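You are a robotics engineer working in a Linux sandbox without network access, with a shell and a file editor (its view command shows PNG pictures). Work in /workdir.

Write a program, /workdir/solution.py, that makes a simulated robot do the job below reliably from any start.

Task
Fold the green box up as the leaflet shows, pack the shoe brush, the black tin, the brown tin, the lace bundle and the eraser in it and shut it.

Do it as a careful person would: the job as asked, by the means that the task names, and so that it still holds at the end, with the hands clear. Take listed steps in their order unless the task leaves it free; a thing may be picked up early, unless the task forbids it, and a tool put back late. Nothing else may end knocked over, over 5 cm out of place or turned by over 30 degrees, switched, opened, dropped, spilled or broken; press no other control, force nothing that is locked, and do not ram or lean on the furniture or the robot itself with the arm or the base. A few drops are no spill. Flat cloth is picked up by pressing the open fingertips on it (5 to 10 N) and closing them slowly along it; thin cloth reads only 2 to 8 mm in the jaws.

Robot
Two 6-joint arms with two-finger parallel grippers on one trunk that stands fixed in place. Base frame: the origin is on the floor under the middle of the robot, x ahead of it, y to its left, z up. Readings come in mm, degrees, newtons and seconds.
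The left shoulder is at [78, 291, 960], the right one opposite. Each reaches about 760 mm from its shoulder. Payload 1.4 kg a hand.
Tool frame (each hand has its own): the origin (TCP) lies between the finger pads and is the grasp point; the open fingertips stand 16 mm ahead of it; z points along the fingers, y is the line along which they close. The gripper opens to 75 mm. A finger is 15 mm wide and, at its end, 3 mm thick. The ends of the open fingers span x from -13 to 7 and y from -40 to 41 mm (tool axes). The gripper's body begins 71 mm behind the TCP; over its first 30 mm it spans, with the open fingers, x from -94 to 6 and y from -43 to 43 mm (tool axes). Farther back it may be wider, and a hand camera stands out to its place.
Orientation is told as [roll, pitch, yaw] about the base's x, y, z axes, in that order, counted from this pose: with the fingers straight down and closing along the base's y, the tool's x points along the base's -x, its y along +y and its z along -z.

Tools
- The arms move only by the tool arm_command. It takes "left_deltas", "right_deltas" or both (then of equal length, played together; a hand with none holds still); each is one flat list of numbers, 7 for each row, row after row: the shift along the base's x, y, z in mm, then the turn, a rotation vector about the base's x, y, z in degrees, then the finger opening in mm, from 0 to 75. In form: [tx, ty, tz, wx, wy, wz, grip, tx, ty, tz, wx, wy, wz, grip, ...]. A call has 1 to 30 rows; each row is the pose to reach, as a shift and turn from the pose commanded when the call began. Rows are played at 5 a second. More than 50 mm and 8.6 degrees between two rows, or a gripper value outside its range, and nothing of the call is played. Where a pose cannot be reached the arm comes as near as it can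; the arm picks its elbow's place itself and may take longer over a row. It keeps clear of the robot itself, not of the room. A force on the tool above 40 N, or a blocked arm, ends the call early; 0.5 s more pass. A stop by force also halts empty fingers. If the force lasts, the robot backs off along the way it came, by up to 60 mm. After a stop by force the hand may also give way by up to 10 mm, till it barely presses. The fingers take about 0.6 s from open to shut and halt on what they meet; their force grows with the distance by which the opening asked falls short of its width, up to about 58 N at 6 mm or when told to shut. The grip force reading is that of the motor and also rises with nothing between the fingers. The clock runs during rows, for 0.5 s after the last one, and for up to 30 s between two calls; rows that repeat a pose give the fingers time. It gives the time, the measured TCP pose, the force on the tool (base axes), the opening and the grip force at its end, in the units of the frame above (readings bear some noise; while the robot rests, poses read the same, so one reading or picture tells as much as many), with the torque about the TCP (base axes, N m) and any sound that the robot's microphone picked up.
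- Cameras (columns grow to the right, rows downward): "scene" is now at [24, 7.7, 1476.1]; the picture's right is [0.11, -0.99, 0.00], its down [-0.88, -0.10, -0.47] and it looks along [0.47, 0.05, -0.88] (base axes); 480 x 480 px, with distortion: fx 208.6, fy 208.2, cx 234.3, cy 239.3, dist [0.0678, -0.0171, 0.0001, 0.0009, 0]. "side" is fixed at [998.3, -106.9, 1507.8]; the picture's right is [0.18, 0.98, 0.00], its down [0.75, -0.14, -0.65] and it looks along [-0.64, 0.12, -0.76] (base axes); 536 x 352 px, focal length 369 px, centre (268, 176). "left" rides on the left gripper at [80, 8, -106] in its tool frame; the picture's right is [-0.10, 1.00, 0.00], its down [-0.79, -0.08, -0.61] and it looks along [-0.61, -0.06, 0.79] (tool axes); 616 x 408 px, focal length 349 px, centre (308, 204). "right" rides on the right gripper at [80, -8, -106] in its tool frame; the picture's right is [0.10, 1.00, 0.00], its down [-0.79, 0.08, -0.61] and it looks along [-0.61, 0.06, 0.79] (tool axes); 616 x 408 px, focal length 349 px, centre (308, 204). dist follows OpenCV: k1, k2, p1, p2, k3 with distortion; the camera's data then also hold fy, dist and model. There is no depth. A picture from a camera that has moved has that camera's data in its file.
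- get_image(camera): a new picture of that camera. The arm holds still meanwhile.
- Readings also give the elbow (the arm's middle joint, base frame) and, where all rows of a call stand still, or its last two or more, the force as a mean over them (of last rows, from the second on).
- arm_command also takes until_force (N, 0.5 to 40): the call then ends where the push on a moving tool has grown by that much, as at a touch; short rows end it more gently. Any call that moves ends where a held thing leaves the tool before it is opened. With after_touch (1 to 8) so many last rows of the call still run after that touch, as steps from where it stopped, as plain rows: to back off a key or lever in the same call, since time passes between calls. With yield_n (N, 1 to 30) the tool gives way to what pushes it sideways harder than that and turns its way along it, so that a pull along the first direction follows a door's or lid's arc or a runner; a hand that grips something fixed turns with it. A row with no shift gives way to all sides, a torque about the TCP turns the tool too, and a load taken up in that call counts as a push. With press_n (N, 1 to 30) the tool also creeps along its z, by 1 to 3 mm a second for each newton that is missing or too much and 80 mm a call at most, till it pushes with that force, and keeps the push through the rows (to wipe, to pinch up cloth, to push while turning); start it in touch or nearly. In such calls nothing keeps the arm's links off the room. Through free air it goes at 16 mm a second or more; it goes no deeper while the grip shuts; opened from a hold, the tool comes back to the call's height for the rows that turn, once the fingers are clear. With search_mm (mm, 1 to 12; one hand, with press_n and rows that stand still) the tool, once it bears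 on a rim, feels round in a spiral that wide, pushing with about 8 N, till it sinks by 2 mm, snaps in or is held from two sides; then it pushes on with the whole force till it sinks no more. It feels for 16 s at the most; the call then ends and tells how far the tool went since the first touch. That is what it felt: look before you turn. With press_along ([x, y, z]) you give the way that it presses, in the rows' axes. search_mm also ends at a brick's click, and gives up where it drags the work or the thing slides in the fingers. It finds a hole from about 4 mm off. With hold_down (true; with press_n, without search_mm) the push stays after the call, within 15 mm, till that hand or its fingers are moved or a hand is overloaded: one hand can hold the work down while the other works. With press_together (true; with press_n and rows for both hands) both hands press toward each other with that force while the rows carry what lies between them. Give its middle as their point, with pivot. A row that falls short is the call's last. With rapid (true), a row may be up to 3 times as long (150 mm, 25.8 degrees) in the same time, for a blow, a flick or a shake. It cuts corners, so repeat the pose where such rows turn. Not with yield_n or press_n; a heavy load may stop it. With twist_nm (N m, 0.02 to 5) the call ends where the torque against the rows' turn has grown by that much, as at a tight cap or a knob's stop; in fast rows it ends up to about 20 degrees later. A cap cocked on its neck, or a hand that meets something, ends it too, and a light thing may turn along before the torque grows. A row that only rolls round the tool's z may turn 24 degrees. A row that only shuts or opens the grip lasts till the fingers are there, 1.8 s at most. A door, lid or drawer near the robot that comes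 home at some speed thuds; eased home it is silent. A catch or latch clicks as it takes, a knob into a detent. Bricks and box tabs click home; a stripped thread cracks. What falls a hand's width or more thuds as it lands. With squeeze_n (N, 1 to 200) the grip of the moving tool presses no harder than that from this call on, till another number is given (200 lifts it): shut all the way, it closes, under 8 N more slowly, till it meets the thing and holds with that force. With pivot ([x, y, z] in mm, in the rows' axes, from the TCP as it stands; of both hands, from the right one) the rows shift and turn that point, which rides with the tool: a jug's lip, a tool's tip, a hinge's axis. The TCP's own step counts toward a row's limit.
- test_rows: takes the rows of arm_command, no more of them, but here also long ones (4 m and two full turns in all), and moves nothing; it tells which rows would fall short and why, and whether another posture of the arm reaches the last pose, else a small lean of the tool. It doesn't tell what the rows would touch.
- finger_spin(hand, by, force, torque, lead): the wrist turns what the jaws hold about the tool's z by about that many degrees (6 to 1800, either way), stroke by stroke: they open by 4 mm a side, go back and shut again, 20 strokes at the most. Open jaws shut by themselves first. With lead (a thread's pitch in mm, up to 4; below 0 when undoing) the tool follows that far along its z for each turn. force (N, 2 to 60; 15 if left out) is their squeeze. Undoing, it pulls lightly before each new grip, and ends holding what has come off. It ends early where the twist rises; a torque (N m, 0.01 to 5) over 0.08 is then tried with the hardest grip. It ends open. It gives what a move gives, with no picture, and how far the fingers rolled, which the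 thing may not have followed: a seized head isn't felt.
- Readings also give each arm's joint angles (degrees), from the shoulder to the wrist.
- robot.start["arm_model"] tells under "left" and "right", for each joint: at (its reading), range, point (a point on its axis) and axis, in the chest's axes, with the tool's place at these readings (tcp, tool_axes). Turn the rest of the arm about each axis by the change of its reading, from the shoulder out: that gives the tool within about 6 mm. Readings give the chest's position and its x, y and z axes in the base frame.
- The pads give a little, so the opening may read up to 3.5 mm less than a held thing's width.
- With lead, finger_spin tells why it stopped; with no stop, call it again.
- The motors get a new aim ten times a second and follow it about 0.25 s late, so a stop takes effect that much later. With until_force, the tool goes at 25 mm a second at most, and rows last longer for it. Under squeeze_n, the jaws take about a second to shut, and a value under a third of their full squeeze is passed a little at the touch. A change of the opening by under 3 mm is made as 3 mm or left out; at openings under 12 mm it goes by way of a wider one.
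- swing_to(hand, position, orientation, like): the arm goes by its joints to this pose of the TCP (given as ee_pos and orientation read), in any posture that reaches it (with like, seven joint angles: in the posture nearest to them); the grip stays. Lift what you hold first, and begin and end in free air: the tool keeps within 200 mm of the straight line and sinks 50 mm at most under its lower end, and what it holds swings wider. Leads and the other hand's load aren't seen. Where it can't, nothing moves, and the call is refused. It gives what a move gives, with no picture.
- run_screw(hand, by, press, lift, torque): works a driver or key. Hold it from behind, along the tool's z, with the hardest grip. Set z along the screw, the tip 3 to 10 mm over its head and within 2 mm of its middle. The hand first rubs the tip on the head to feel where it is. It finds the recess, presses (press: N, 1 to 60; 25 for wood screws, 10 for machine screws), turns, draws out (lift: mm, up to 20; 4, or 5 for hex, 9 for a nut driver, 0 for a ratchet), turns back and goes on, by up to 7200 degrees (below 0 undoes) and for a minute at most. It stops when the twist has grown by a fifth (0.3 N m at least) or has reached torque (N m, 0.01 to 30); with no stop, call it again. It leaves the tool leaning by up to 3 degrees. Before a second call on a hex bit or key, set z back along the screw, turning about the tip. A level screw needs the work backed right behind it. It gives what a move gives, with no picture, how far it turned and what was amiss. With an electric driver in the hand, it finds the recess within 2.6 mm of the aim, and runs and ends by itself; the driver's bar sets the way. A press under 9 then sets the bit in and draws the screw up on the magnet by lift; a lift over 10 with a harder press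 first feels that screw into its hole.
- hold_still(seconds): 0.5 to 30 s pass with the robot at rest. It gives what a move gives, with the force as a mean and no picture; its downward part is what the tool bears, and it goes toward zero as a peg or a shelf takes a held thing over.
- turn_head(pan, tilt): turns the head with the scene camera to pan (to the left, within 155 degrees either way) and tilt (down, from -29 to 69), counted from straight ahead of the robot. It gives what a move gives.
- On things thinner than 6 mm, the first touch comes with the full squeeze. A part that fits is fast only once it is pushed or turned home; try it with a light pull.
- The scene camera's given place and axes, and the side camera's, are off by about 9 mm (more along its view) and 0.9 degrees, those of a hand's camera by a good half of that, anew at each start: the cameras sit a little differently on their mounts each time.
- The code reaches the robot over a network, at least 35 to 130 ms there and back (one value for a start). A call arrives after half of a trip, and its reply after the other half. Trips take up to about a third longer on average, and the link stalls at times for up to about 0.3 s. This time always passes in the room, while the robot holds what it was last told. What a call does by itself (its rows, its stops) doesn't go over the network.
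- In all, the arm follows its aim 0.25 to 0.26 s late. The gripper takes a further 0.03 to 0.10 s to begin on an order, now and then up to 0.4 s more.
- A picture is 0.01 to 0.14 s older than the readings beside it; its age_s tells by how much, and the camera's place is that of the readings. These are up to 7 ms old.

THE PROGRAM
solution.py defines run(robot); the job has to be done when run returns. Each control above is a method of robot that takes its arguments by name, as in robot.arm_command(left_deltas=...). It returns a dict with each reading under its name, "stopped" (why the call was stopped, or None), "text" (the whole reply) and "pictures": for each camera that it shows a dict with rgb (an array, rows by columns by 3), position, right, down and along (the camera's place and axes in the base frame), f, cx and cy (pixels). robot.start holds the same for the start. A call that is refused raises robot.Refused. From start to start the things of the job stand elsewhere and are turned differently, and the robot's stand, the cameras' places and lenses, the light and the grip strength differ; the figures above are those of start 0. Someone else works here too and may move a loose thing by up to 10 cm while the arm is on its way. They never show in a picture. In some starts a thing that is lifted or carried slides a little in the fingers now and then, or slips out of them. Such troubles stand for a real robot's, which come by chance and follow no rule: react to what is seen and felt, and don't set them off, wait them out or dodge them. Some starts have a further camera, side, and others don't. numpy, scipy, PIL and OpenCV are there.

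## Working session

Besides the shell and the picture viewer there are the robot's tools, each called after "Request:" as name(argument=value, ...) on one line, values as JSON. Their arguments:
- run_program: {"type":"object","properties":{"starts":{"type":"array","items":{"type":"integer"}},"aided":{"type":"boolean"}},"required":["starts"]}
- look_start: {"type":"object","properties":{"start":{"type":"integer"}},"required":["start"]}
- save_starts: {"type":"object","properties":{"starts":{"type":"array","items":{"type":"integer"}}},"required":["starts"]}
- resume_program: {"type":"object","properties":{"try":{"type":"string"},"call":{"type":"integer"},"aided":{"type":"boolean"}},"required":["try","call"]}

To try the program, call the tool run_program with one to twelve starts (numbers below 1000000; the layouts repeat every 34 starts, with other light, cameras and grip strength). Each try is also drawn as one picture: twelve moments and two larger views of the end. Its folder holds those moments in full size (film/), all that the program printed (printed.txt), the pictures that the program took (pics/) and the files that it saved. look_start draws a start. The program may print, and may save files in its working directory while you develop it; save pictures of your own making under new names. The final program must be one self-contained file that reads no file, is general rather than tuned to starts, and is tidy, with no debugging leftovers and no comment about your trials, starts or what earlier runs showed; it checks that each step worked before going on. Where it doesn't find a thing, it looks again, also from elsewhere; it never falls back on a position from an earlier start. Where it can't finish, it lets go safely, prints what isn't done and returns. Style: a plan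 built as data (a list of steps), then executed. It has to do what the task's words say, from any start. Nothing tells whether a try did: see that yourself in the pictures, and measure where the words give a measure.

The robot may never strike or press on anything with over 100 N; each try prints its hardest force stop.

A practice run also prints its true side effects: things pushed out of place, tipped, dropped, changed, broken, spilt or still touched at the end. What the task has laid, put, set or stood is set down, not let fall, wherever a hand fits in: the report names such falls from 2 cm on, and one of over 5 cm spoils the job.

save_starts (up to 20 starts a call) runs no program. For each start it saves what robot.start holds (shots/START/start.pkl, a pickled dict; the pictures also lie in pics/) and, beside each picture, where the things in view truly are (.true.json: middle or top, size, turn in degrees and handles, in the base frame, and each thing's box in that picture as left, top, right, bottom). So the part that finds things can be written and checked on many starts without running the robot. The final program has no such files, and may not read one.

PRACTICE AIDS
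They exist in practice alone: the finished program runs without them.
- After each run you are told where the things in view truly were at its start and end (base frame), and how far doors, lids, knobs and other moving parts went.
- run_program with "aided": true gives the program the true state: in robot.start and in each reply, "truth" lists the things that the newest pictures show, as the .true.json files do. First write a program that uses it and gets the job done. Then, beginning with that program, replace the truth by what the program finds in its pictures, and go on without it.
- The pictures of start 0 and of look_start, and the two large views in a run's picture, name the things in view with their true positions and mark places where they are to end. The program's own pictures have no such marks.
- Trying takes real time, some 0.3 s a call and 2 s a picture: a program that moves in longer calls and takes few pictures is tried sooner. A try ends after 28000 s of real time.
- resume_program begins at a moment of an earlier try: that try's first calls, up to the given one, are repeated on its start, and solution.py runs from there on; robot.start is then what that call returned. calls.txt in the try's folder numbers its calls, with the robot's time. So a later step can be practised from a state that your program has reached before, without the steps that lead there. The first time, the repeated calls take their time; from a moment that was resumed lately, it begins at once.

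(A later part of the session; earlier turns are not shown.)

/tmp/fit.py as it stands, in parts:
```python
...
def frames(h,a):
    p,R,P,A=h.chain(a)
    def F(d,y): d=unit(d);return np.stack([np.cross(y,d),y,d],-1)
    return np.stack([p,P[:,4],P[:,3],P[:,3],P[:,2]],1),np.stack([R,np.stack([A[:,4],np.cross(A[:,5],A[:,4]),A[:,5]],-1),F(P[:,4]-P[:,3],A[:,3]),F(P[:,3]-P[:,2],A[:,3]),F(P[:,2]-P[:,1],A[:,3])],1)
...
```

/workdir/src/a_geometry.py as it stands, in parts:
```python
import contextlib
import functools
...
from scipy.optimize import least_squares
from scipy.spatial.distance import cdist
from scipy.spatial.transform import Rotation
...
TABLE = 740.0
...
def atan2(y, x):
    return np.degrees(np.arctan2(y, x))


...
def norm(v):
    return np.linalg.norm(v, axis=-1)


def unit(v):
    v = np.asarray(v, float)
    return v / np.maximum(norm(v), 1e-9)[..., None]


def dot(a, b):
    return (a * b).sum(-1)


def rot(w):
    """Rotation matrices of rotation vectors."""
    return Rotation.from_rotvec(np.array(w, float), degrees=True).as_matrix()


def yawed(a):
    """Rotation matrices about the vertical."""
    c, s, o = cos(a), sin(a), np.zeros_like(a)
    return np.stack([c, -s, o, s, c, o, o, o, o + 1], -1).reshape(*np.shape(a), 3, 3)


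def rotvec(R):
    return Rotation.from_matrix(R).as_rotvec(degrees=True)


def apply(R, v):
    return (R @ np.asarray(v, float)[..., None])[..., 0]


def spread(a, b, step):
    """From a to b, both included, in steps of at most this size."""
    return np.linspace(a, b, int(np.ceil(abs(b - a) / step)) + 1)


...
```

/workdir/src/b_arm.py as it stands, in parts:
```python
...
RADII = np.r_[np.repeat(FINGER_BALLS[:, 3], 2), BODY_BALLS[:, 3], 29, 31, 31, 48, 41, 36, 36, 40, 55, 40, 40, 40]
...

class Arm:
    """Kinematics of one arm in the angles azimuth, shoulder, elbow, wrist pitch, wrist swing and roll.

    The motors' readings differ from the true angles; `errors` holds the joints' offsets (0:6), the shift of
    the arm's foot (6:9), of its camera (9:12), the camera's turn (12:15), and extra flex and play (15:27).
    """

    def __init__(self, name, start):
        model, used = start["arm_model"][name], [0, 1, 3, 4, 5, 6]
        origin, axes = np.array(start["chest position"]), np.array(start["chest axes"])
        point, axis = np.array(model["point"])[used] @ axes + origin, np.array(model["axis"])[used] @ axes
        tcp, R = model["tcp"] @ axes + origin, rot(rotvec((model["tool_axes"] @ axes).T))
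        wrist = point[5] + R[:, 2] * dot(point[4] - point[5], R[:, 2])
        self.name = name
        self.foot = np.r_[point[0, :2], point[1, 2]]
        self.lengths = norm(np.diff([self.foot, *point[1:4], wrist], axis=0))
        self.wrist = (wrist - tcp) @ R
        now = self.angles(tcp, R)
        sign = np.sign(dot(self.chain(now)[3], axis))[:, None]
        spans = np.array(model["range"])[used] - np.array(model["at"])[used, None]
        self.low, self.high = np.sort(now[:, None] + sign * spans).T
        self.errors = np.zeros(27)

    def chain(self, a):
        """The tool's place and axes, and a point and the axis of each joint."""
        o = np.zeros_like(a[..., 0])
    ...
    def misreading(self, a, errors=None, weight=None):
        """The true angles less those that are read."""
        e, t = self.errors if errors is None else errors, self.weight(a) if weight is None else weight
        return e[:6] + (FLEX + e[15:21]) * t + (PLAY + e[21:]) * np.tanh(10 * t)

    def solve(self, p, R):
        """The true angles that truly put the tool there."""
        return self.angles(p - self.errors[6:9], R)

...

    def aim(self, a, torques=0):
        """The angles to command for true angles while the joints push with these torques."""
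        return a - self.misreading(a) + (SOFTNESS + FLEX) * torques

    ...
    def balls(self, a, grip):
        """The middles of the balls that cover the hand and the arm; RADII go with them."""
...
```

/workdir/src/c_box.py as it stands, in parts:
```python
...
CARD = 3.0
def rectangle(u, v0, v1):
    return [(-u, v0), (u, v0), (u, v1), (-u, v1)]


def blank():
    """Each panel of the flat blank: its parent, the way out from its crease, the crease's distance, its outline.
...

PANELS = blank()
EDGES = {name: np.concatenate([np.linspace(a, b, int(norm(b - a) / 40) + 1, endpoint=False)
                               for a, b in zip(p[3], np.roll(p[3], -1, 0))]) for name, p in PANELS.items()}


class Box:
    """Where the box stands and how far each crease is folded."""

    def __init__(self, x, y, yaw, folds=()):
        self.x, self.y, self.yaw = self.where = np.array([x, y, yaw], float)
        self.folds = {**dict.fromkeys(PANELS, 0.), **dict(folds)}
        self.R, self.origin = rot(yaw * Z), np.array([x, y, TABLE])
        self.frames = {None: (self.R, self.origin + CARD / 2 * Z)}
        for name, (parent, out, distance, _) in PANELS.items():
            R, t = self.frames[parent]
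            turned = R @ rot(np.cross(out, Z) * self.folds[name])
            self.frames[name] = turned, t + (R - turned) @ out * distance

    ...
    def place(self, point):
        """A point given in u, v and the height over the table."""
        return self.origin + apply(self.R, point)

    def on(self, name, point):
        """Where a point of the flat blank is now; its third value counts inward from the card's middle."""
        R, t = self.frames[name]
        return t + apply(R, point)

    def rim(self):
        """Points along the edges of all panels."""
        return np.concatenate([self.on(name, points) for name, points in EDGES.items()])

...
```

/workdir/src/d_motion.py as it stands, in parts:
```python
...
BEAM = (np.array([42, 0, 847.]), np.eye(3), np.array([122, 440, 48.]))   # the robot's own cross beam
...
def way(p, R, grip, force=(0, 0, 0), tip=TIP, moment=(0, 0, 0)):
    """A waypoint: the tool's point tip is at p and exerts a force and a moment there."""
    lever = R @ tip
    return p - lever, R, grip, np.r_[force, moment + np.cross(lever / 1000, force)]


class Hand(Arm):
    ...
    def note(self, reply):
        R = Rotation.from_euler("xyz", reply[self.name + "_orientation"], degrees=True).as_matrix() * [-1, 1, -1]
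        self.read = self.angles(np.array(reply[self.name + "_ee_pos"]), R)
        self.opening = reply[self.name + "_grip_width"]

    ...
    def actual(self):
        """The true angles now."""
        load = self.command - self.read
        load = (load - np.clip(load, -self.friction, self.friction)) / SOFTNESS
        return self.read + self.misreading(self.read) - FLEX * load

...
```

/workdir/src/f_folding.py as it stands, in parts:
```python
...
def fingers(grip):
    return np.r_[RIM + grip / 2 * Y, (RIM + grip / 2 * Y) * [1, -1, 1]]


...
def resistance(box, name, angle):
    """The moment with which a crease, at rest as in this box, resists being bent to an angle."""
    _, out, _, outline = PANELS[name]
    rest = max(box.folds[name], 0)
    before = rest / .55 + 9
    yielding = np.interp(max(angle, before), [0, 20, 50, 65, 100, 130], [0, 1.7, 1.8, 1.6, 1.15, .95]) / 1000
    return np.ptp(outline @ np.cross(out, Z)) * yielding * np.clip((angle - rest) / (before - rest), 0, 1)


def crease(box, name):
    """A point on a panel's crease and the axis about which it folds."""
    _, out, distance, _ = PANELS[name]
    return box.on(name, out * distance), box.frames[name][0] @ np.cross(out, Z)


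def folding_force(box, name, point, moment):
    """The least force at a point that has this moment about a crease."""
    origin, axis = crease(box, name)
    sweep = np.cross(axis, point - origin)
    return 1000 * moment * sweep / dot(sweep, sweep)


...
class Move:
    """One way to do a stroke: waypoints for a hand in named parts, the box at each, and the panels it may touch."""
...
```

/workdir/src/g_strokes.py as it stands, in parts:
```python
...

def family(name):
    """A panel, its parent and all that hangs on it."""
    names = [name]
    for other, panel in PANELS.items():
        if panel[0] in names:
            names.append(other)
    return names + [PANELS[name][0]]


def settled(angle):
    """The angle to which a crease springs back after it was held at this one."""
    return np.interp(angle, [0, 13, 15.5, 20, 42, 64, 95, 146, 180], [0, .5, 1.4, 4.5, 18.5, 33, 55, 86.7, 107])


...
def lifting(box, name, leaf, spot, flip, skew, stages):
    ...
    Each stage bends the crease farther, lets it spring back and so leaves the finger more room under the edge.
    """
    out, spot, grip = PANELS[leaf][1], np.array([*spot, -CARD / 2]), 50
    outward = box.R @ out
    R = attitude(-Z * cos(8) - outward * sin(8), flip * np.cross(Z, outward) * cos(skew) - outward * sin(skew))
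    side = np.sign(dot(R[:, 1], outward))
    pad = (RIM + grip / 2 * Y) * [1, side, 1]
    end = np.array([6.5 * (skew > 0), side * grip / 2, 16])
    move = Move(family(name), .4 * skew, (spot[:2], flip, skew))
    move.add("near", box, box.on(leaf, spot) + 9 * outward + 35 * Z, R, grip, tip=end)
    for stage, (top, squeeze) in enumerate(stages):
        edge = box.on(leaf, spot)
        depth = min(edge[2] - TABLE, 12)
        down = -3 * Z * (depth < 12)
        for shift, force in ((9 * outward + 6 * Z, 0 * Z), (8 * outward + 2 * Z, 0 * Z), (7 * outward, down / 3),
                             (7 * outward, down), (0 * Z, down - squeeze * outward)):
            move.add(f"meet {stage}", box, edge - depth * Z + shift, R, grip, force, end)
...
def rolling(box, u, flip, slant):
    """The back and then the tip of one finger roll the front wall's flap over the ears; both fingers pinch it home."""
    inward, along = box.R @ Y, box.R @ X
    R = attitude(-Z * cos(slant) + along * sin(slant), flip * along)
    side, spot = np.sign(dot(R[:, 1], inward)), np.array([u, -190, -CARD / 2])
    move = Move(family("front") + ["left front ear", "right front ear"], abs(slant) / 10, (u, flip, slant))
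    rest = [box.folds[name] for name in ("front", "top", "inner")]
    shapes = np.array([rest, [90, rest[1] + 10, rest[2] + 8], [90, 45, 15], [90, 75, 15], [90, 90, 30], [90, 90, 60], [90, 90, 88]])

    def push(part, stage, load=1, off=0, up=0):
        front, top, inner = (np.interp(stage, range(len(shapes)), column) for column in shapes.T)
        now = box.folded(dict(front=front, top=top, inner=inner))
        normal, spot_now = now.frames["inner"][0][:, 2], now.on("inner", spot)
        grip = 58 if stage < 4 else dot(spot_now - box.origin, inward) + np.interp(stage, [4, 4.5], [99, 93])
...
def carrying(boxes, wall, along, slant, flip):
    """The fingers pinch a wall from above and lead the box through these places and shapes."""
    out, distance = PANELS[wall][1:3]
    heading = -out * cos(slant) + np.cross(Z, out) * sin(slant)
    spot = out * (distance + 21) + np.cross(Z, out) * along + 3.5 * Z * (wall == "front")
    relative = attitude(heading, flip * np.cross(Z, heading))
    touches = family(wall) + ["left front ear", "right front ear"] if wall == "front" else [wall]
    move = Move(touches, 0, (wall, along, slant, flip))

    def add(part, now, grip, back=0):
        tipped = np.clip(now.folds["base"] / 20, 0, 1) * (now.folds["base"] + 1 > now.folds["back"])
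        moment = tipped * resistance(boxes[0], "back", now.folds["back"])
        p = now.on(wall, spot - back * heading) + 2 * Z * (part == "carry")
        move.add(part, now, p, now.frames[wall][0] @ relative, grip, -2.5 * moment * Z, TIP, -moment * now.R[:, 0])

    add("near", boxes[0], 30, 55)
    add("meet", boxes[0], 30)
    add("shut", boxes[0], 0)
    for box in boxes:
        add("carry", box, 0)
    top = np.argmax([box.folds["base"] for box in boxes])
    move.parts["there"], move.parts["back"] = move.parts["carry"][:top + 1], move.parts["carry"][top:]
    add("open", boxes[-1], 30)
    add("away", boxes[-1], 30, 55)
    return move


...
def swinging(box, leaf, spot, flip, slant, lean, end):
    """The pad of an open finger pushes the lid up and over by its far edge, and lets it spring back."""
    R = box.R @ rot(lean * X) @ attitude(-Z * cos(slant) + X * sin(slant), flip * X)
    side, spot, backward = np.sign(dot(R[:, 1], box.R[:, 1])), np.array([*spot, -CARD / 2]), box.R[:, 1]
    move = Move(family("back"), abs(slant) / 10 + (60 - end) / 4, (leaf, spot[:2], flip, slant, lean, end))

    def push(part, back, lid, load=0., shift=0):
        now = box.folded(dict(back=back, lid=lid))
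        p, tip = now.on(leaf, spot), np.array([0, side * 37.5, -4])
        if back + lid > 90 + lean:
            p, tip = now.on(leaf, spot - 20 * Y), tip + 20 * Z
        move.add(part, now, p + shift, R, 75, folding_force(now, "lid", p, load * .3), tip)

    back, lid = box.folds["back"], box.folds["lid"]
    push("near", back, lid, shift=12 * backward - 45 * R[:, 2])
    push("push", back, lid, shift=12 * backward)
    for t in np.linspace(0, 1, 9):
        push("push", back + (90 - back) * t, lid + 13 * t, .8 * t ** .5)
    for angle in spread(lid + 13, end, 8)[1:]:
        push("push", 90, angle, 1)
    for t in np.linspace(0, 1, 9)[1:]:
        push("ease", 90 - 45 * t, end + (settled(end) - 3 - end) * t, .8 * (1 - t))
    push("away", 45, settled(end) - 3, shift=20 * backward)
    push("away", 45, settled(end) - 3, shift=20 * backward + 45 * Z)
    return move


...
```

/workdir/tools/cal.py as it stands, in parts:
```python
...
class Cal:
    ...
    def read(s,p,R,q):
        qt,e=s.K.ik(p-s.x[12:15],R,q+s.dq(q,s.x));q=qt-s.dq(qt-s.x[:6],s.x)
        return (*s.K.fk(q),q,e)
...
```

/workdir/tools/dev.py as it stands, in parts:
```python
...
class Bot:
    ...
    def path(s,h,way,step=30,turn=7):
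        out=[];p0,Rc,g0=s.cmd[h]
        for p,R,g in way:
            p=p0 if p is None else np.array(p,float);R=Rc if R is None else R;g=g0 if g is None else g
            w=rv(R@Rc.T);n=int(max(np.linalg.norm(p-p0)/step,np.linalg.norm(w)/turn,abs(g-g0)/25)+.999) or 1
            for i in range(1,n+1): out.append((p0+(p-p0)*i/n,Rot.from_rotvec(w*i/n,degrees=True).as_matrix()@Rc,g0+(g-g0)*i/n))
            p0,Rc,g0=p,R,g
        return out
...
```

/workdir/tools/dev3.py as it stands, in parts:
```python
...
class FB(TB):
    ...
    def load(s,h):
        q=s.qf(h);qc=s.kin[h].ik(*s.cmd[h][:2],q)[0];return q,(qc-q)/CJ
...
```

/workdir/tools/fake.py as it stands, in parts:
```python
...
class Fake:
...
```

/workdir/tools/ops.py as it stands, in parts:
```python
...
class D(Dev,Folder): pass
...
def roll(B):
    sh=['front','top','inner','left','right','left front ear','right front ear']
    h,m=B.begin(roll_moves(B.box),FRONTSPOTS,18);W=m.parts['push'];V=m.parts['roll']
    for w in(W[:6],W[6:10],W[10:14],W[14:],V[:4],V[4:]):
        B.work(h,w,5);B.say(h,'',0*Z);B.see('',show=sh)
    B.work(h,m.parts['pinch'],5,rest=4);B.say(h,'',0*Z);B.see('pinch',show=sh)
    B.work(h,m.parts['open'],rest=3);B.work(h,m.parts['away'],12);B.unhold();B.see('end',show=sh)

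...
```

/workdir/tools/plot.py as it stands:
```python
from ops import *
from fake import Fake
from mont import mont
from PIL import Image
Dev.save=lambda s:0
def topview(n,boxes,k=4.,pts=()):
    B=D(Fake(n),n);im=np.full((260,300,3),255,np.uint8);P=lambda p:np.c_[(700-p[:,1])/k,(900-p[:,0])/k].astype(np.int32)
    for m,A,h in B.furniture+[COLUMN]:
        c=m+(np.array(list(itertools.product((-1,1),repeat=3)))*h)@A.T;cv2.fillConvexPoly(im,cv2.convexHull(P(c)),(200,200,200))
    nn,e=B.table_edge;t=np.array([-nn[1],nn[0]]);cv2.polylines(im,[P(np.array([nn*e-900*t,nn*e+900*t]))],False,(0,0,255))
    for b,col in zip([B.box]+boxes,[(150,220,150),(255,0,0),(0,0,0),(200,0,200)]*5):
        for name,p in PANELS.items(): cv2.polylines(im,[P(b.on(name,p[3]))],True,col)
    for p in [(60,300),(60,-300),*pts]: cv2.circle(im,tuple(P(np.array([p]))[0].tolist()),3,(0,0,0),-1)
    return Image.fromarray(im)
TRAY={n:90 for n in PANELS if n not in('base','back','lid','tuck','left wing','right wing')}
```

View /workdir/v/a.png

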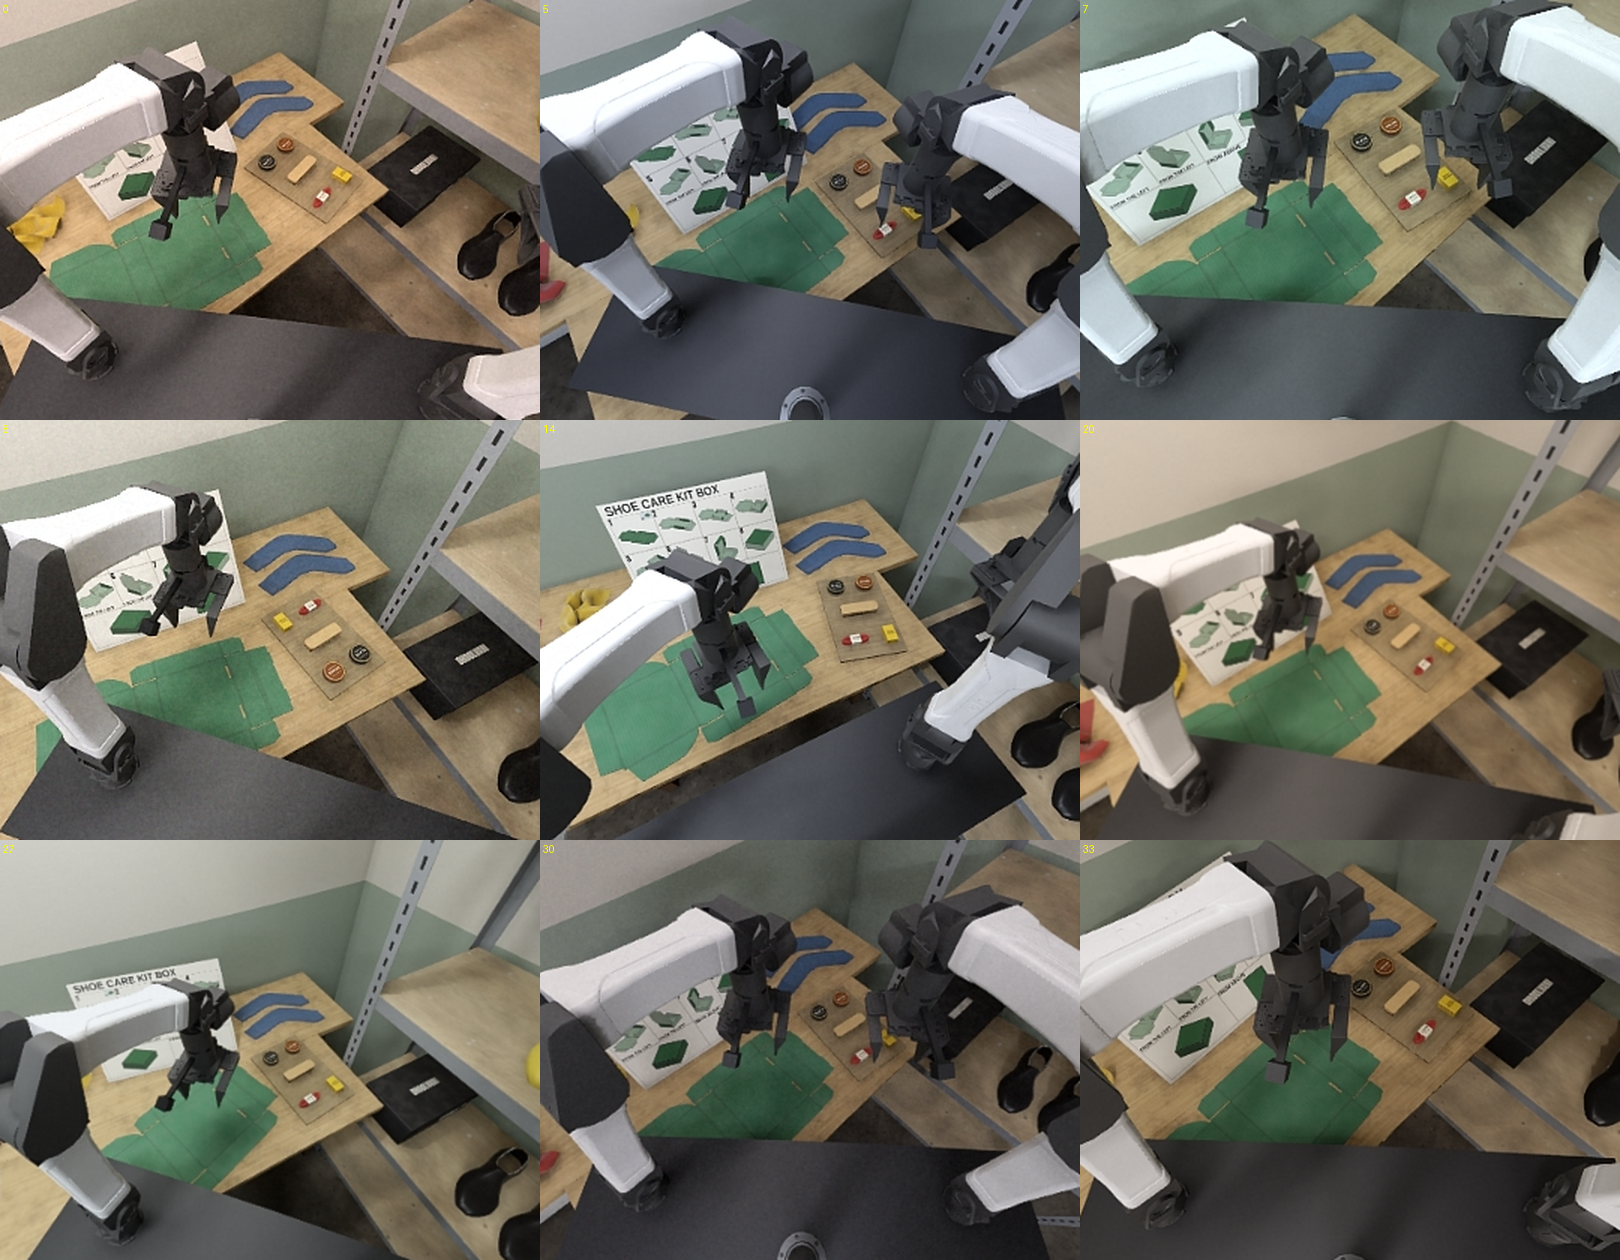

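```bash
cd /workdir; python3 - <<'E'
s=open('src/a_geometry.py').read()
s=s.replace('''    """Rotation matrices of rotation vectors."""
    return Rotation.from_rotvec(np.array(w, float), degrees=True).as_matrix()''','''    """Rotation matrices of rotation vectors."""
    w = np.radians(w)
    return cv2.Rodrigues(w)[0] if w.ndim == 1 else Rotation.from_rotvec(w).as_matrix()''')
s=s.replace('''def dot(a, b):
    return (a * b).sum(-1)
''','''def dot(a, b):
    return (a * b).sum(-1)


def cross(a, b):
    return a[..., [1, 2, 0]] * b[..., [2, 0, 1]] - a[..., [2, 0, 1]] * b[..., [1, 2, 0]]
''').replace("return np.linalg.norm(v, axis=-1)","return np.sqrt(np.square(v).sum(-1))").replace("np.cross","cross")
open('src/a_geometry.py','w').write(s)
s=open('src/b_arm.py').read().replace("np.cross","cross")
s=s.replace('''        self.errors = np.zeros(27)
''','''        self.errors = np.zeros(27)
        (p, R), (eye, view) = tool_pose(start, name), camera_pose(start["pictures"][name])
        self.mount = (eye - p) @ R, R.T @ view
''')
s=s.replace('''class Arm:''','''def tool_pose(reply, name):
    turn = Rotation.from_euler("xyz", reply[name + "_orientation"], degrees=True)
    return np.array(reply[name + "_ee_pos"]), turn.as_matrix() * [-1, 1, -1]


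def camera_pose(data):
    return np.array(data["position"], float), rot(rotvec(np.array([data["right"], data["down"], data["along"]]).T))


class Arm:''')
s=s.replace('''    def aim(self, a, torques=0):''','''    def camera(self, read, errors, weight=None):
        """The true place and axes of the hand's camera at these readings."""
        p, R = self.chain(read + self.misreading(read, errors, weight))[:2]
        return p + errors[6:9] + R @ (self.mount[0] + errors[9:12]), R @ rot(errors[12:15]) @ self.mount[1]

    def aim(self, a, torques=0):''')
open('src/b_arm.py','w').write(s)
s=open('src/d_motion.py').read().replace("np.cross","cross")
s=s.replace('''        R = Rotation.from_euler("xyz", reply[self.name + "_orientation"], degrees=True).as_matrix() * [-1, 1, -1]
        self.read = self.angles(np.array(reply[self.name + "_ee_pos"]), R)
''','''        self.read = self.angles(*tool_pose(reply, self.name))
''').replace("cross(lever / 1000, force)","cross(lever / 1000, np.asarray(force))")
open('src/d_motion.py','w').write(s)
for f in('src/f_folding.py','src/g_strokes.py'):
    s=open(f).read().replace("np.cross","cross");open(f,'w').write(s)
s=open('src/c_box.py').read()
s=s.replace('''PANELS = blank()
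''','''PANELS = blank()
AXES = {name: cross(panel[1], Z) for name, panel in PANELS.items()}
''').replace("rot(np.cross(out, Z) * self.folds[name])","rot(AXES[name] * self.folds[name])")
s=s.replace('''    def rim(self):''','''    def crease(self, name):
        """A point on a panel's crease and the axis about which it folds."""
        return self.on(name, PANELS[name][1] * PANELS[name][2]), self.frames[name][0] @ AXES[name]

    def changed(self, change):
        """The box with its x, y, yaw and then each of its folds changed by so much."""
        return Box(*(self.where + change[:3]), {name: self.folds[name] + c for name, c in zip(PANELS, change[3:])})

    def rim(self):''')
s=s.replace('''class Box:''','''def family(name):
    """A panel and all that hangs on it."""
    names = [name]
    for other, panel in PANELS.items():
        if panel[0] in names:
            names.append(other)
    return names


class Box:''')
open('src/c_box.py','w').write(s)
E
cat > src/e_sight.py <<'E'
# ---------------------------------------------------------------- seeing

def marks():
    """Points along the outlines: their panel, place, way along the edge, way out of the panel, and if the edge is cut."""
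    found = []
    for i, (name, (_, _, _, corners)) in enumerate(PANELS.items()):
        hinges = [p for other, p in PANELS.items() if name in (other, p[0])]
        for a, b in zip(corners, np.roll(corners, -1, 0)):
            along = unit(b - a)
            out = cross(along, Z) * np.sign(dot(cross(along, Z), a - corners.mean(0)))
            cut = all(abs(np.array([a, b]) @ p[1] - p[2]).max() > .1 for p in hinges)
            found += [(i, a + t * along, along, out, cut) for t in spread(4, norm(b - a) - 4, 6) if norm(b - a) > 11]
    return [np.array(column) for column in zip(*found)]


MARK_PANELS, MARKS, MARK_ALONG, MARK_OUT, MARK_CUT = marks()
CARRIES = np.array([[other in family(name) for name in PANELS] for other in PANELS])
BORDERS = np.array([np.resize(ConvexHull(panel[3][:, :2]).equations, (8, 3)) for panel in PANELS.values()])
GRAIN = 4   # pixels to a cell of the coarse pictures


def ramp(value, low, high):
    return np.clip((value - low) / (high - low), 0, 1)


class Picture:
    """A picture with its camera's true place and axes, and with what the robot itself hides marked out."""

    def __init__(self, data, eye, axes, balls, fingers=()):
        self.eye, self.axes, self.rgb = eye, axes, data["rgb"]
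        self.f, self.centre = data["f"], np.array([data["cx"], data["cy"]]) - .5
        if "dist" in data:
            seen, plain = (np.c_[np.diag([self.f, fy, 0])[:, :2], [*self.centre, 1]] for fy in (data["fy"], self.f))
            self.rgb = cv2.undistort(self.rgb, seen, np.array(data["dist"], float), None, plain)
        self.colours = np.log(cv2.GaussianBlur(self.rgb.astype(np.float32), (0, 0), .7) + 5)
        r, g, b = np.moveaxis(self.colours, 2, 0)
        self.green = ramp(g - np.maximum(r, b), .04, .32)
        height, width = r.shape
        cells = np.stack(np.meshgrid(np.arange(width // GRAIN), np.arange(height // GRAIN)), -1)
        rays = self.rays((cells + .5) * GRAIN - .5)
        radii, far = np.resize(RADII, len(balls)) + 8, norm(balls - eye)
        hidden = (rays @ (balls - eye).T > np.sqrt(np.maximum(far ** 2 - radii ** 2, 0)) + 1e6 * (far < radii)).any(-1)
        sides = (BEAM[0] + np.array([[-1], [1]]) * (BEAM[2] + 10) - eye) / (rays[..., None, :] + 1e-9)
        hidden = np.uint8(hidden | (np.maximum(sides.min(-2).max(-1), 0) < sides.max(-2).min(-1)))
        for points in fingers:
            cv2.fillConvexPoly(hidden, cv2.convexHull(np.int32(self.pixels(points) / GRAIN)), 1)
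        clear = np.float32(1 - cv2.dilate(hidden, np.ones((5, 5) if len(fingers) else (1, 1))))
        self.clear = cv2.resize(clear, (width, height))
        self.votes = (2 * cv2.resize(self.green, clear.shape[::-1], interpolation=cv2.INTER_AREA) - 1) * clear
        self.doubt = np.repeat([1, .25], 3)   # how far the camera may be shifted and turned from where it is taken to be
        self.slip, self.certainty = np.zeros(6), np.zeros((6, 6))

    def pixels(self, points):
        local = (points - self.eye) @ self.axes
        return self.centre + self.f * local[..., :2] / np.maximum(local[..., 2:], 10)

    def rays(self, pixels):
        return unit(np.concatenate([(pixels - self.centre) / self.f, np.ones_like(pixels[..., :1])], -1)) @ self.axes.T

    def at(self, layer, pixels):
        return map_coordinates(layer, [pixels[..., 1], pixels[..., 0]], order=1)

    def focus(self):
        """A point ahead of the camera, about where a hand's fingers are."""
        return self.eye + 130 * self.axes[:, 2]

    def nudge(self, twist):
        turn, focus = rot(twist[3:]), self.focus()
        self.eye, self.axes, self.slip = focus + twist[:3] + turn @ (self.eye - focus), turn @ self.axes, self.slip + twist

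    def agreement(self, box):
        """How much more green than other area, in square mm, lies where this box would be seen."""
        shape = np.zeros_like(self.votes)
        for name, points in EDGES.items():
            cv2.fillPoly(shape, [np.int32(8 * ((self.pixels(box.on(name, points)) + .5) / GRAIN - .5))], 1, shift=3)
        return np.vdot(shape, self.votes) * (GRAIN * norm(box.origin - self.eye) / self.f) ** 2

    def visible(self, box):
        """The marks at which green should end: their panels, places, pixels and the way out of the green."""
        R, t = (np.array(part) for part in zip(*(box.frames[name] for name in PANELS)))
        eyes = apply(R.swapaxes(1, 2), self.eye - t)
        faces, axes = np.sign(eyes[:, 2]) * CARD / 2, R[MARK_PANELS]
        points, out = t[MARK_PANELS] + apply(axes, MARKS + faces[MARK_PANELS, None] * Z), apply(axes, MARK_OUT)
        pixels, far = self.pixels(points), norm(points - self.eye)
        normals = unit(self.pixels(points + apply(axes, MARK_ALONG)) - pixels)[:, ::-1] * [1, -1]
        widths = dot(self.pixels(points + out) - pixels, normals)
        normals *= np.sign(widths)[:, None]
        rays = self.rays(pixels + normals * np.array([-3, 2, 5])[:, None, None])[:, None] @ R
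        depths = (faces - eyes[:, 2])[:, None] / (rays[..., 2] + 1e-9)
        hits = eyes[:, None, :2] + depths[..., None] * rays[..., :2]
        met = (hits @ BORDERS[..., :2].swapaxes(1, 2) + BORDERS[:, None, :, 2]).max(-1) < 1.5
        depths = np.where(met & (depths > 0) & (np.arange(len(R))[:, None] != MARK_PANELS), depths, np.inf).min(1)
        cut = MARK_CUT & (dot(out, self.eye - points) * CARD * self.f / far ** 2 > 1.3)
        good = (depths[:2].min(0) > far + 1) & (cut | np.isinf(depths[1:].min(0))) & (abs(widths) > .2 * self.f / far)
        good &= (self.at(self.clear, pixels) > .9) & ((points - self.eye) @ self.axes[:, 2] > 40)
        return MARK_PANELS[good], points[good], pixels[good], normals[good]

    def edges(self, box, reach):
        """How far out from its marks the green really ends, and how a change of the box or the camera moves them."""
        panels, points, pixels, normals = self.visible(box)
        steps, rows = np.arange(-reach - 3, reach + 3.1, .5), np.arange(len(points))
        lines = pixels[:, None] + steps[:, None] * normals[:, None]
        green, clear = self.at(self.green, lines), self.at(self.clear, lines) > .5
        sums = np.cumsum(green, 1)
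        inside, outside = (sums[:, 5:-7] - sums[:, :-12]) / 5, (sums[:, 11:-1] - sums[:, 6:-6]) / 5
        drops = (inside - outside) * clear[:, :-12] * clear[:, 12:] * (inside > .55)
        best = (drops * np.exp(-.4 * (steps[6:-6] / reach) ** 2)).argmax(1)
        slopes = np.maximum(-np.diff(green, axis=1), 0)[rows[:, None], best[:, None] + np.arange(2, 10)]
        offsets = steps[best + 6] + slopes @ np.linspace(-1.75, 1.75, 8) / (slopes.sum(1) + 1e-6)
        depth = (points - self.eye) @ self.axes[:, 2]
        pull = np.c_[self.f * normals, -dot(normals, pixels - self.centre)] @ self.axes.T / depth[:, None]
        origins, axes = (np.array(part) for part in zip((box.origin, Z), *map(box.crease, PANELS)))
        turns = np.radians(dot(pull[:, None], cross(axes, points[:, None] - origins)))
        turns[:, 1:] *= CARRIES[panels]
        moves = np.c_[pull[:, :2], turns, -pull, -np.radians(cross(points - self.focus(), pull))]
        return np.where(drops[rows, best] > .25, offsets, np.inf), moves


def place_roughly(box, pictures, loose=(), step=32):
    """The box moved, and its loose folds turned, till it covers the green in the pictures best."""
    def rating(change):
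        now = box.changed(change)
        return sum(picture.agreement(now) for picture in pictures) - 4 * abs(change[3:]).sum() - 4 * norm(change[:3])

    moves = np.eye(3 + len(PANELS))
    best = 0 * moves[0]
    slides = [np.r_[box.R[:2, :2] @ m[:2], m[2], best[3:]] for m in
              np.array([(1, 0, 0), (0, 1, 0), (0, 0, .4), (.7, 0, .3), (-.7, 0, .3)]) for m in (m, -m)]
    while step >= 2:
        if step in (32, 8):
            for i in (3 + list(PANELS).index(name) for name in loose):
                angles = np.r_[0, np.arange(0, 105, 6) - box.folds[list(PANELS)[i - 3]]]
                best = max((best + (a - best[i]) * moves[i] for a in angles), key=rating)
        for _ in range(8):
            better = max([best] + [best + step * slide for slide in slides], key=rating)
            if better is best:
                break
            best = better
        step //= 2
    return box.changed(best)


def fit(box, pictures, freedom, reaches=(12, 12, 8, 8, 5, 5, 3, 3)):
    """The box, and each camera, moved within their freedom onto the edges; also the share of marks that found one."""
    count = len(freedom)
    priors, change = np.concatenate([freedom] + [picture.doubt for picture in pictures]) ** -2., np.zeros(count)
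    for reach in reaches:
        matrix = np.diag(priors)
        vector, found = -priors * np.concatenate([change] + [picture.slip for picture in pictures]), []
        for i, picture in enumerate(pictures):
            offsets, moves = picture.edges(box.changed(change), reach)
            weighted = moves.T * .4 / (1 + (offsets / max(reach / 3, 1)) ** 2) / max(reach / 4, 1) ** 2
            columns = np.r_[:count, count + 6 * i:count + 6 * i + 6]
            matrix[np.ix_(columns, columns)] += weighted @ moves
            vector[columns] += weighted @ np.nan_to_num(offsets, posinf=0)
            picture.certainty = (weighted @ moves)[count:, count:]
            found.append(abs(offsets) < 2)
        step = np.linalg.solve(matrix, vector)
        change += step[:count]
        for picture, twist in zip(pictures, step[count:].reshape(-1, 6)):
            picture.nudge(twist)
    found = np.concatenate(found)
    return box.changed(change), found.sum() / (len(found) + 10)


def freedom(shift, turn, fold=.01, loose=()):
    return np.array([shift, shift, turn, .01] + [15 if name in loose else fold for name in list(PANELS)[1:]])


def locate(picture, box):
    """Move a camera whose place is only roughly known till the box's edges fit; gives the share of them that do."""
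    seen = place_roughly(box, [picture], step=16)
    turn = box.R @ seen.R.T
    picture.eye, picture.axes = box.origin + turn @ (picture.eye - seen.origin), turn @ picture.axes
    picture.doubt, doubt = np.repeat([20, 4], 3), picture.doubt
    share = fit(box, [picture], freedom(.01, .01), np.ceil(np.geomspace(picture.f / 14, 3, 14)))[1]
    picture.doubt, picture.slip = doubt, np.zeros(6)
    return share


FINGER_EDGE = np.array([(6.5, 43.5, -2), (6.5, 40.1, 14.8), (6.5, 39.3, 16), (6.5, 37.7, 16), (-5.5, 37.5, 16), (-24, 37.5, -2.5)])
FINGER_ENDS = np.array([(6.5, -38.5, 16), (6.5, 38.5, 16)])


def fingertips(hand, pictures):
    """The pixels at which a hand's camera shows the ends of the open fingers."""
    camera, ends = copy.copy(pictures[0]), []
    camera.eye, camera.axes = hand.mount
    roots = [cv2.GaussianBlur(np.sqrt(picture.rgb.astype(np.float32)).sum(2), (0, 0), .8) for picture in pictures]
    slopes = [(cv2.Sobel(root, -1, 1, 0), cv2.Sobel(root, -1, 0, 1)) for root in roots]
    for side, end in zip((-1, 1), FINGER_ENDS):
        corners = camera.pixels(FINGER_EDGE * [1, side, 1])
        points, normals = (np.array(part) for part in zip(*(
            (a + (b - a) * t, side * unit(b - a)[::-1] * [-1, 1]) for a, b in zip(corners, corners[1:])
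            for count in [int(min(norm(b - a), 14))] for t in (np.arange(count) + .5) / count)))
        best = np.zeros(2)
        for span in (np.arange(-32, 33), np.linspace(-1.2, 1.2, 17)):
            shifts = best + np.array(list(itertools.product(span, span)))
            pixels = shifts[:, None] + points
            contrast = sum(np.clip(camera.at(across, pixels) * normals[:, 0] + camera.at(down, pixels) * normals[:, 1], -30, 45)
                           for across, down in slopes)
            best = shifts[contrast.sum(1).argmax()]
        ends.append(camera.pixels(end) + best)
    return np.array(ends)


def calibrate(views, box):
    """Fit the arms' errors to pictures located on the blank; gives the turn and shift that put the blank where it is."""
    sigmas = np.r_[[3] * 6, [2.5] * 3, [4] * 3, [.5] * 3, .01, .04, .04, .2, .2, .01, [.15] * 6]
    known = []
    for hand, pictures in views.items():
        reads, focus, axes = (np.array(part) for part in zip(*((p.read, p.focus(), p.axes) for p in pictures)))
        spreads = [np.linalg.inv(p.certainty + 1e-4 * np.eye(6)) + np.diag(np.repeat([.7, .22], 3) ** 2) for p in pictures]
        known.append((hand, copy.copy(pictures[0]), reads, hand.weight(reads), focus, axes,
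                      np.linalg.inv(np.linalg.cholesky(spreads)), fingertips(hand, pictures)))

    def residuals(x):
        out, turn = [x[:3] / [20, 20, 3]], rot(x[2] * Z)
        for errors, (hand, camera, reads, weight, focus, axes, scales, ends) in zip(x[3:].reshape(2, 27), known):
            eyes, views = hand.camera(reads, errors, weight)
            misses = np.c_[eyes + 130 * views[..., 2] - (focus - box.origin) @ turn.T - box.origin - x[:3] * [1, 1, 0],
                           rotvec(views @ (turn @ axes).swapaxes(1, 2))]
            camera.eye, camera.axes = hand.mount[0] + errors[9:12], rot(errors[12:15]) @ hand.mount[1]
            out += [apply(scales, misses).ravel(), 2 * (camera.pixels(FINGER_ENDS) - ends).ravel(), errors / sigmas]
        return np.concatenate(out)

    result = least_squares(residuals, np.zeros(57), loss="soft_l1", f_scale=2)
    for hand, errors in zip(views, result.x[3:].reshape(2, 27)):
        hand.errors, hand.target = errors, hand.target - hand.misreading(hand.read) + hand.misreading(hand.read, errors)
    return Box(*(box.where + result.x[:3])), np.sqrt(np.mean(result.fun ** 2))


def from_above(picture, layer, middle, size, scale, height=TABLE):
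    """A layer of a picture as it lies on a level plane around a point: rows run along x, columns along y."""
    span = np.arange(-size, size + 1, scale)
    pixels = picture.pixels(np.stack(np.meshgrid(middle[0] + span, middle[1] + span, height, indexing="ij"), -1)[:, :, 0])
    return np.float32(picture.at(layer * picture.clear, pixels))


def match(shapes, middle, scale, yaws):
    """Where weighted outlines (map, corners, weight) fit their maps best: the mean rating, and x, y and yaw."""
    half = int(max(norm(corners[:, :2]).max() for _, corners, _ in shapes) / scale) + 2
    maps = {id(plane): plane for plane, _, _ in shapes}

    def rate(yaw):
        stamps = {key: np.zeros((2 * half + 1,) * 2, np.float32) for key in maps}
        for plane, corners, weight in shapes:
            cells = corners[:, :2] @ yawed(yaw)[:2, :2].T / scale + half
            cv2.fillPoly(stamps[id(plane)], [np.int32(8 * cells[:, ::-1])], weight, shift=3)
        rating = sum(cv2.filter2D(maps[key], -1, stamp, borderType=cv2.BORDER_CONSTANT) for key, stamp in stamps.items())
        cell = np.array(np.unravel_index(rating.argmax(), rating.shape))
        return rating.max() / sum(abs(stamp).sum() for stamp in stamps.values()), *(middle[:2] + scale * (cell - len(rating) // 2)), yaw

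    best = max(map(rate, yaws))
    if len(yaws) > 1:
        best = max(map(rate, best[3] + (yaws[1] - yaws[0]) * np.linspace(-.6, .6, 7)))
    return best[0], np.array(best[1:])


def band(half, near, far):
    return np.array(rectangle(half, near, far), float)


def find_blank(picture):
    middle = np.array([400, 100.])
    green = from_above(picture, 2 * picture.green - 1, middle, 600, 6)
    rating, where = match([(green, panel[3], 1) for panel in PANELS.values()], middle, 6, np.arange(0, 360, 6.))
    return Box(*where) if rating > .25 else None


def find_leaflet(picture, box):
    """The middle and yaw of the leaflet's foot, and how far ahead of it the table ends."""
    r, g, b = np.moveaxis(picture.colours, 2, 0)
    around = picture.pixels(box.place(np.random.default_rng(0).uniform(-1, 1, (900, 3)) * [220, 260, 0]))
    samples = np.stack([picture.at(layer, around) for layer in (r - b, g, picture.clear)], 1)
    warmth, light = np.median(samples[(samples[:, 0] > .2) & (samples[:, 2] > .9)], 0)[:2]
    white = ramp(r - b - warmth, -.2, -.35) * ramp(g - light, -.15, .05)
    wood = ramp(r - b - warmth, -.3, -.12) * ramp(g - light, -.6, -.3)
    white, wood, top = (from_above(picture, 2 * layer - 1, box.origin, 600, 4) for layer in
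                        (white, wood, np.maximum(wood, picture.green)))
    rating, foot = match([(wood, band(240, -22, 8), 1), (white, band(210, 0, 30), 1), (wood, band(210, 0, 30), -1)],
                         box.origin, 4, np.arange(-180, 1, 4.))
    ahead = np.arange(300, 540, 2.)
    points = np.r_[foot[:2], TABLE] + np.stack(np.meshgrid(np.arange(-200, 500, 4), -ahead, 0), -1)[:, :, 0] @ yawed(foot[2]).T
    pixels = picture.pixels(points)
    level, seen = picture.at(r + 2 * (r - b), pixels), picture.at(picture.clear * (picture.green < .1), pixels) > .99
    drops = (np.clip(level[:-6] - level[6:], -.5, .5) * seen[:-6] * seen[6:]).sum(1)
    return rating, foot, ahead[drops.argmax() + 3]
E
sed -i 's/^import contextlib/import contextlib\nimport copy/; s/^from scipy.spatial.distance import cdist/from scipy.spatial import ConvexHull\nfrom scipy.spatial.distance import cdist/' src/a_geometry.py
python3 - <<'E'
import re
s=open('/workdir/src/g_strokes.py').read()
s=s[:s.index('def family')]+s[s.index('def settled'):]
s=s.replace('Move(family(name), .4','Move(family(name) + ["base"], .4').replace('family("front") + [','family("front") + ["base", ').replace('family("back")','family("back") + ["base"]').replace('family(wall) + [','family(wall) + ["base", ')
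s=re.sub(r'crease\(now, name\)','now.crease(name)',s)
open('/workdir/src/g_strokes.py','w').write(s)
s=open('/workdir/src/f_folding.py').read()
s=s[:s.index('def crease(')]+s[s.index('def folding_force'):]
s=s.replace('crease(box, name)','box.crease(name)')
open('/workdir/src/f_folding.py','w').write(s)
E
cat > /tmp/t.py <<'E'
import sys;sys.path.insert(0,'/workdir/tools')
from plot import *
import time
lay=pickle.load(open('lay.pkl','rb'))
for n in range(34):
    F=Fake(n);B=D(F,n);d=F.start['pictures']['scene'];t=time.time()
    P=Picture(d,*camera_pose(d),np.concatenate([h.balls(h.actual(),75.) for h in B.hands]))
    b=find_blank(P)
    if b is None: print(n,'none');continue
    t1=time.time();b2,sh=fit(place_roughly(b,[P],step=4),[P],freedom(20,5),(4,4,3,3,2,2));t2=time.time()
    r,f,e=find_leaflet(P,b2);a,c=np.array(lay[n]['leaflet'])
    print(n,b.where-B.box.where,b2.where-B.box.where,round(sh,2),round(r,2),f-np.r_[(a+c)/2,atan2(*(c-a)[::-1])],e,np.array([t1-t,t2-t1,time.time()-t2]))
E
python3 /tmp/t.py
```

```text
0 [-138.   129.   183.8] [-134.9  127.8  182.8] 0.8 0.36 [ -16.9  300.8 -267.4] 460.0 [0.2 0.  0.3]
1 [-23.    2.    2.2] [-22.2   4.5   0.8] 0.83 0.32 [  62.8   98.5 -160.5] 438.0 [0.2 0.  0.3]
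2 [5.  2.  1.2] [6.7 2.7 0.5] 0.87 0.38 [  23.7   -1.3 -180.5] 424.0 [0.2 0.  0.3]
3 [-8.  0.  3.] [-7.   4.6  1.7] 0.89 0.39 [ -15.    28.6 -179. ] 406.0 [0.2 0.  0.3]
4 none
5 none
6 [-9.  1.  2.] [-4.1  3.9  1.4] 0.89 0.42 [ 168.9   30.9 -139.9] 356.0 [0.2 0.  0.3]
7 [2.  0.  0.6] [ 2.5 -5.3 -0.4] 0.91 0.44 [-101.5  144.7 -181.1] 400.0 [0.2 0.  0.3]
8 [ 5.   9.  -0.8] [ 6.6 10.5 -0.1] 0.92 0.45 [ 111.6  221.5 -311. ] 402.0 [0.2 0.  0.3]
9 [-12.   28.    1.2] [-6.6 28.8  1.3] 0.92 0.35 [  65.4  258.8 -306.6] 330.0 [0.2 0.  0.3]
10 [-1.  12.   2.2] [-0.3 13.9  0.9] 0.86 0.47 [ -13.3   49.9 -179.8] 448.0 [0.2 0.  0.3]
11 [-29.   8.   1.] [-25.7   8.7   1. ] 0.87 0.35 [   9.3    0.7 -178.2] 474.0 [0.2 0.  0.3]
12 [1.  1.  1.8] [ 3.7 -2.2  0.7] 0.92 0.34 [   4.7   -5.2 -183.1] 432.0 [0.2 0.  0.3]
13 [-13.   -2.    3.8] [-5.4 -1.3  1.9] 0.88 0.53 [  37.6   -5.3 -180.6] 414.0 [0.2 0.  0.3]
14 none
15 none
16 [ 7.   9.  -0.8] [13.3 13.8 -0.1] 0.88 0.31 [ -15.7   72.8 -179.6] 500.0 [0.2 0.  0.3]
17 none
18 none
19 [-9.  1.  1.] [-1.9 -3.1  0.4] 0.93 0.4 [  75.1  219.9 -308.6] 462.0 [0.2 0.  0.3]
20 [-11.   0.  -1.] [-4.9  4.   0.5] 0.87 0.46 [  78.1  134.  -139.3] 314.0 [0.2 0.  0.3]
21 none
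22 [-13.  14.   2.] [-7.9 15.2  0.6] 0.86 0.36 [  17.1   -4.8 -178.9] 474.0 [0.2 0.  0.3]
23 none
24 [8. 1. 2.] [14.3  3.5  0.4] 0.9 0.53 [  54.3   -7.5 -179.2] 448.0 [0.2 0.  0.3]
25 none
26 [-14.   -1.    3.8] [-7.3  0.6  2.1] 0.85 0.47 [ 170.7   43.6 -130.2] 348.0 [0.2 0.  0.3]
27 [ 1.  13.   3.2] [ 6.2 14.7  0.5] 0.88 0.34 [  53.2    1.7 -170.2] 476.0 [0.2 0.  0.3]
28 [ 2.  16.   1.6] [ 2.2 17.4  0.3] 0.92 0.43 [ -29.8   83.4 -179.6] 450.0 [0.2 0.  0.3]
29 [ 3.  11.   0.2] [ 4.1 12.5 -1.2] 0.92 0.51 [ 137.1  195.5 -135.8] 374.0 [0.2 0.1 0.3]
30 [-17.   1.   1.] [-12.2  -0.8   0.5] 0.89 0.55 [ 180.8   12.2 -133.5] 498.0 [0.2 0.  0.3]
31 [-142.    79.   183.8] [-139.4   80.5  182.2] 0.67 0.37 [  70.8 -102.9 -179.3] 418.0 [0.2 0.  0.3]
32 [-29.   17.    3.2] [-28.1  18.1   1. ] 0.79 0.39 [ 261.1  -11.5 -287.3] 426.0 [0.2 0.  0.3]
33 [ -1. -10.   2.] [ 0.8 -9.3  2.6] 0.8 0.48 [  13.8  -13.3 -177.9] 498.0 [0.2 0.  0.3]
```

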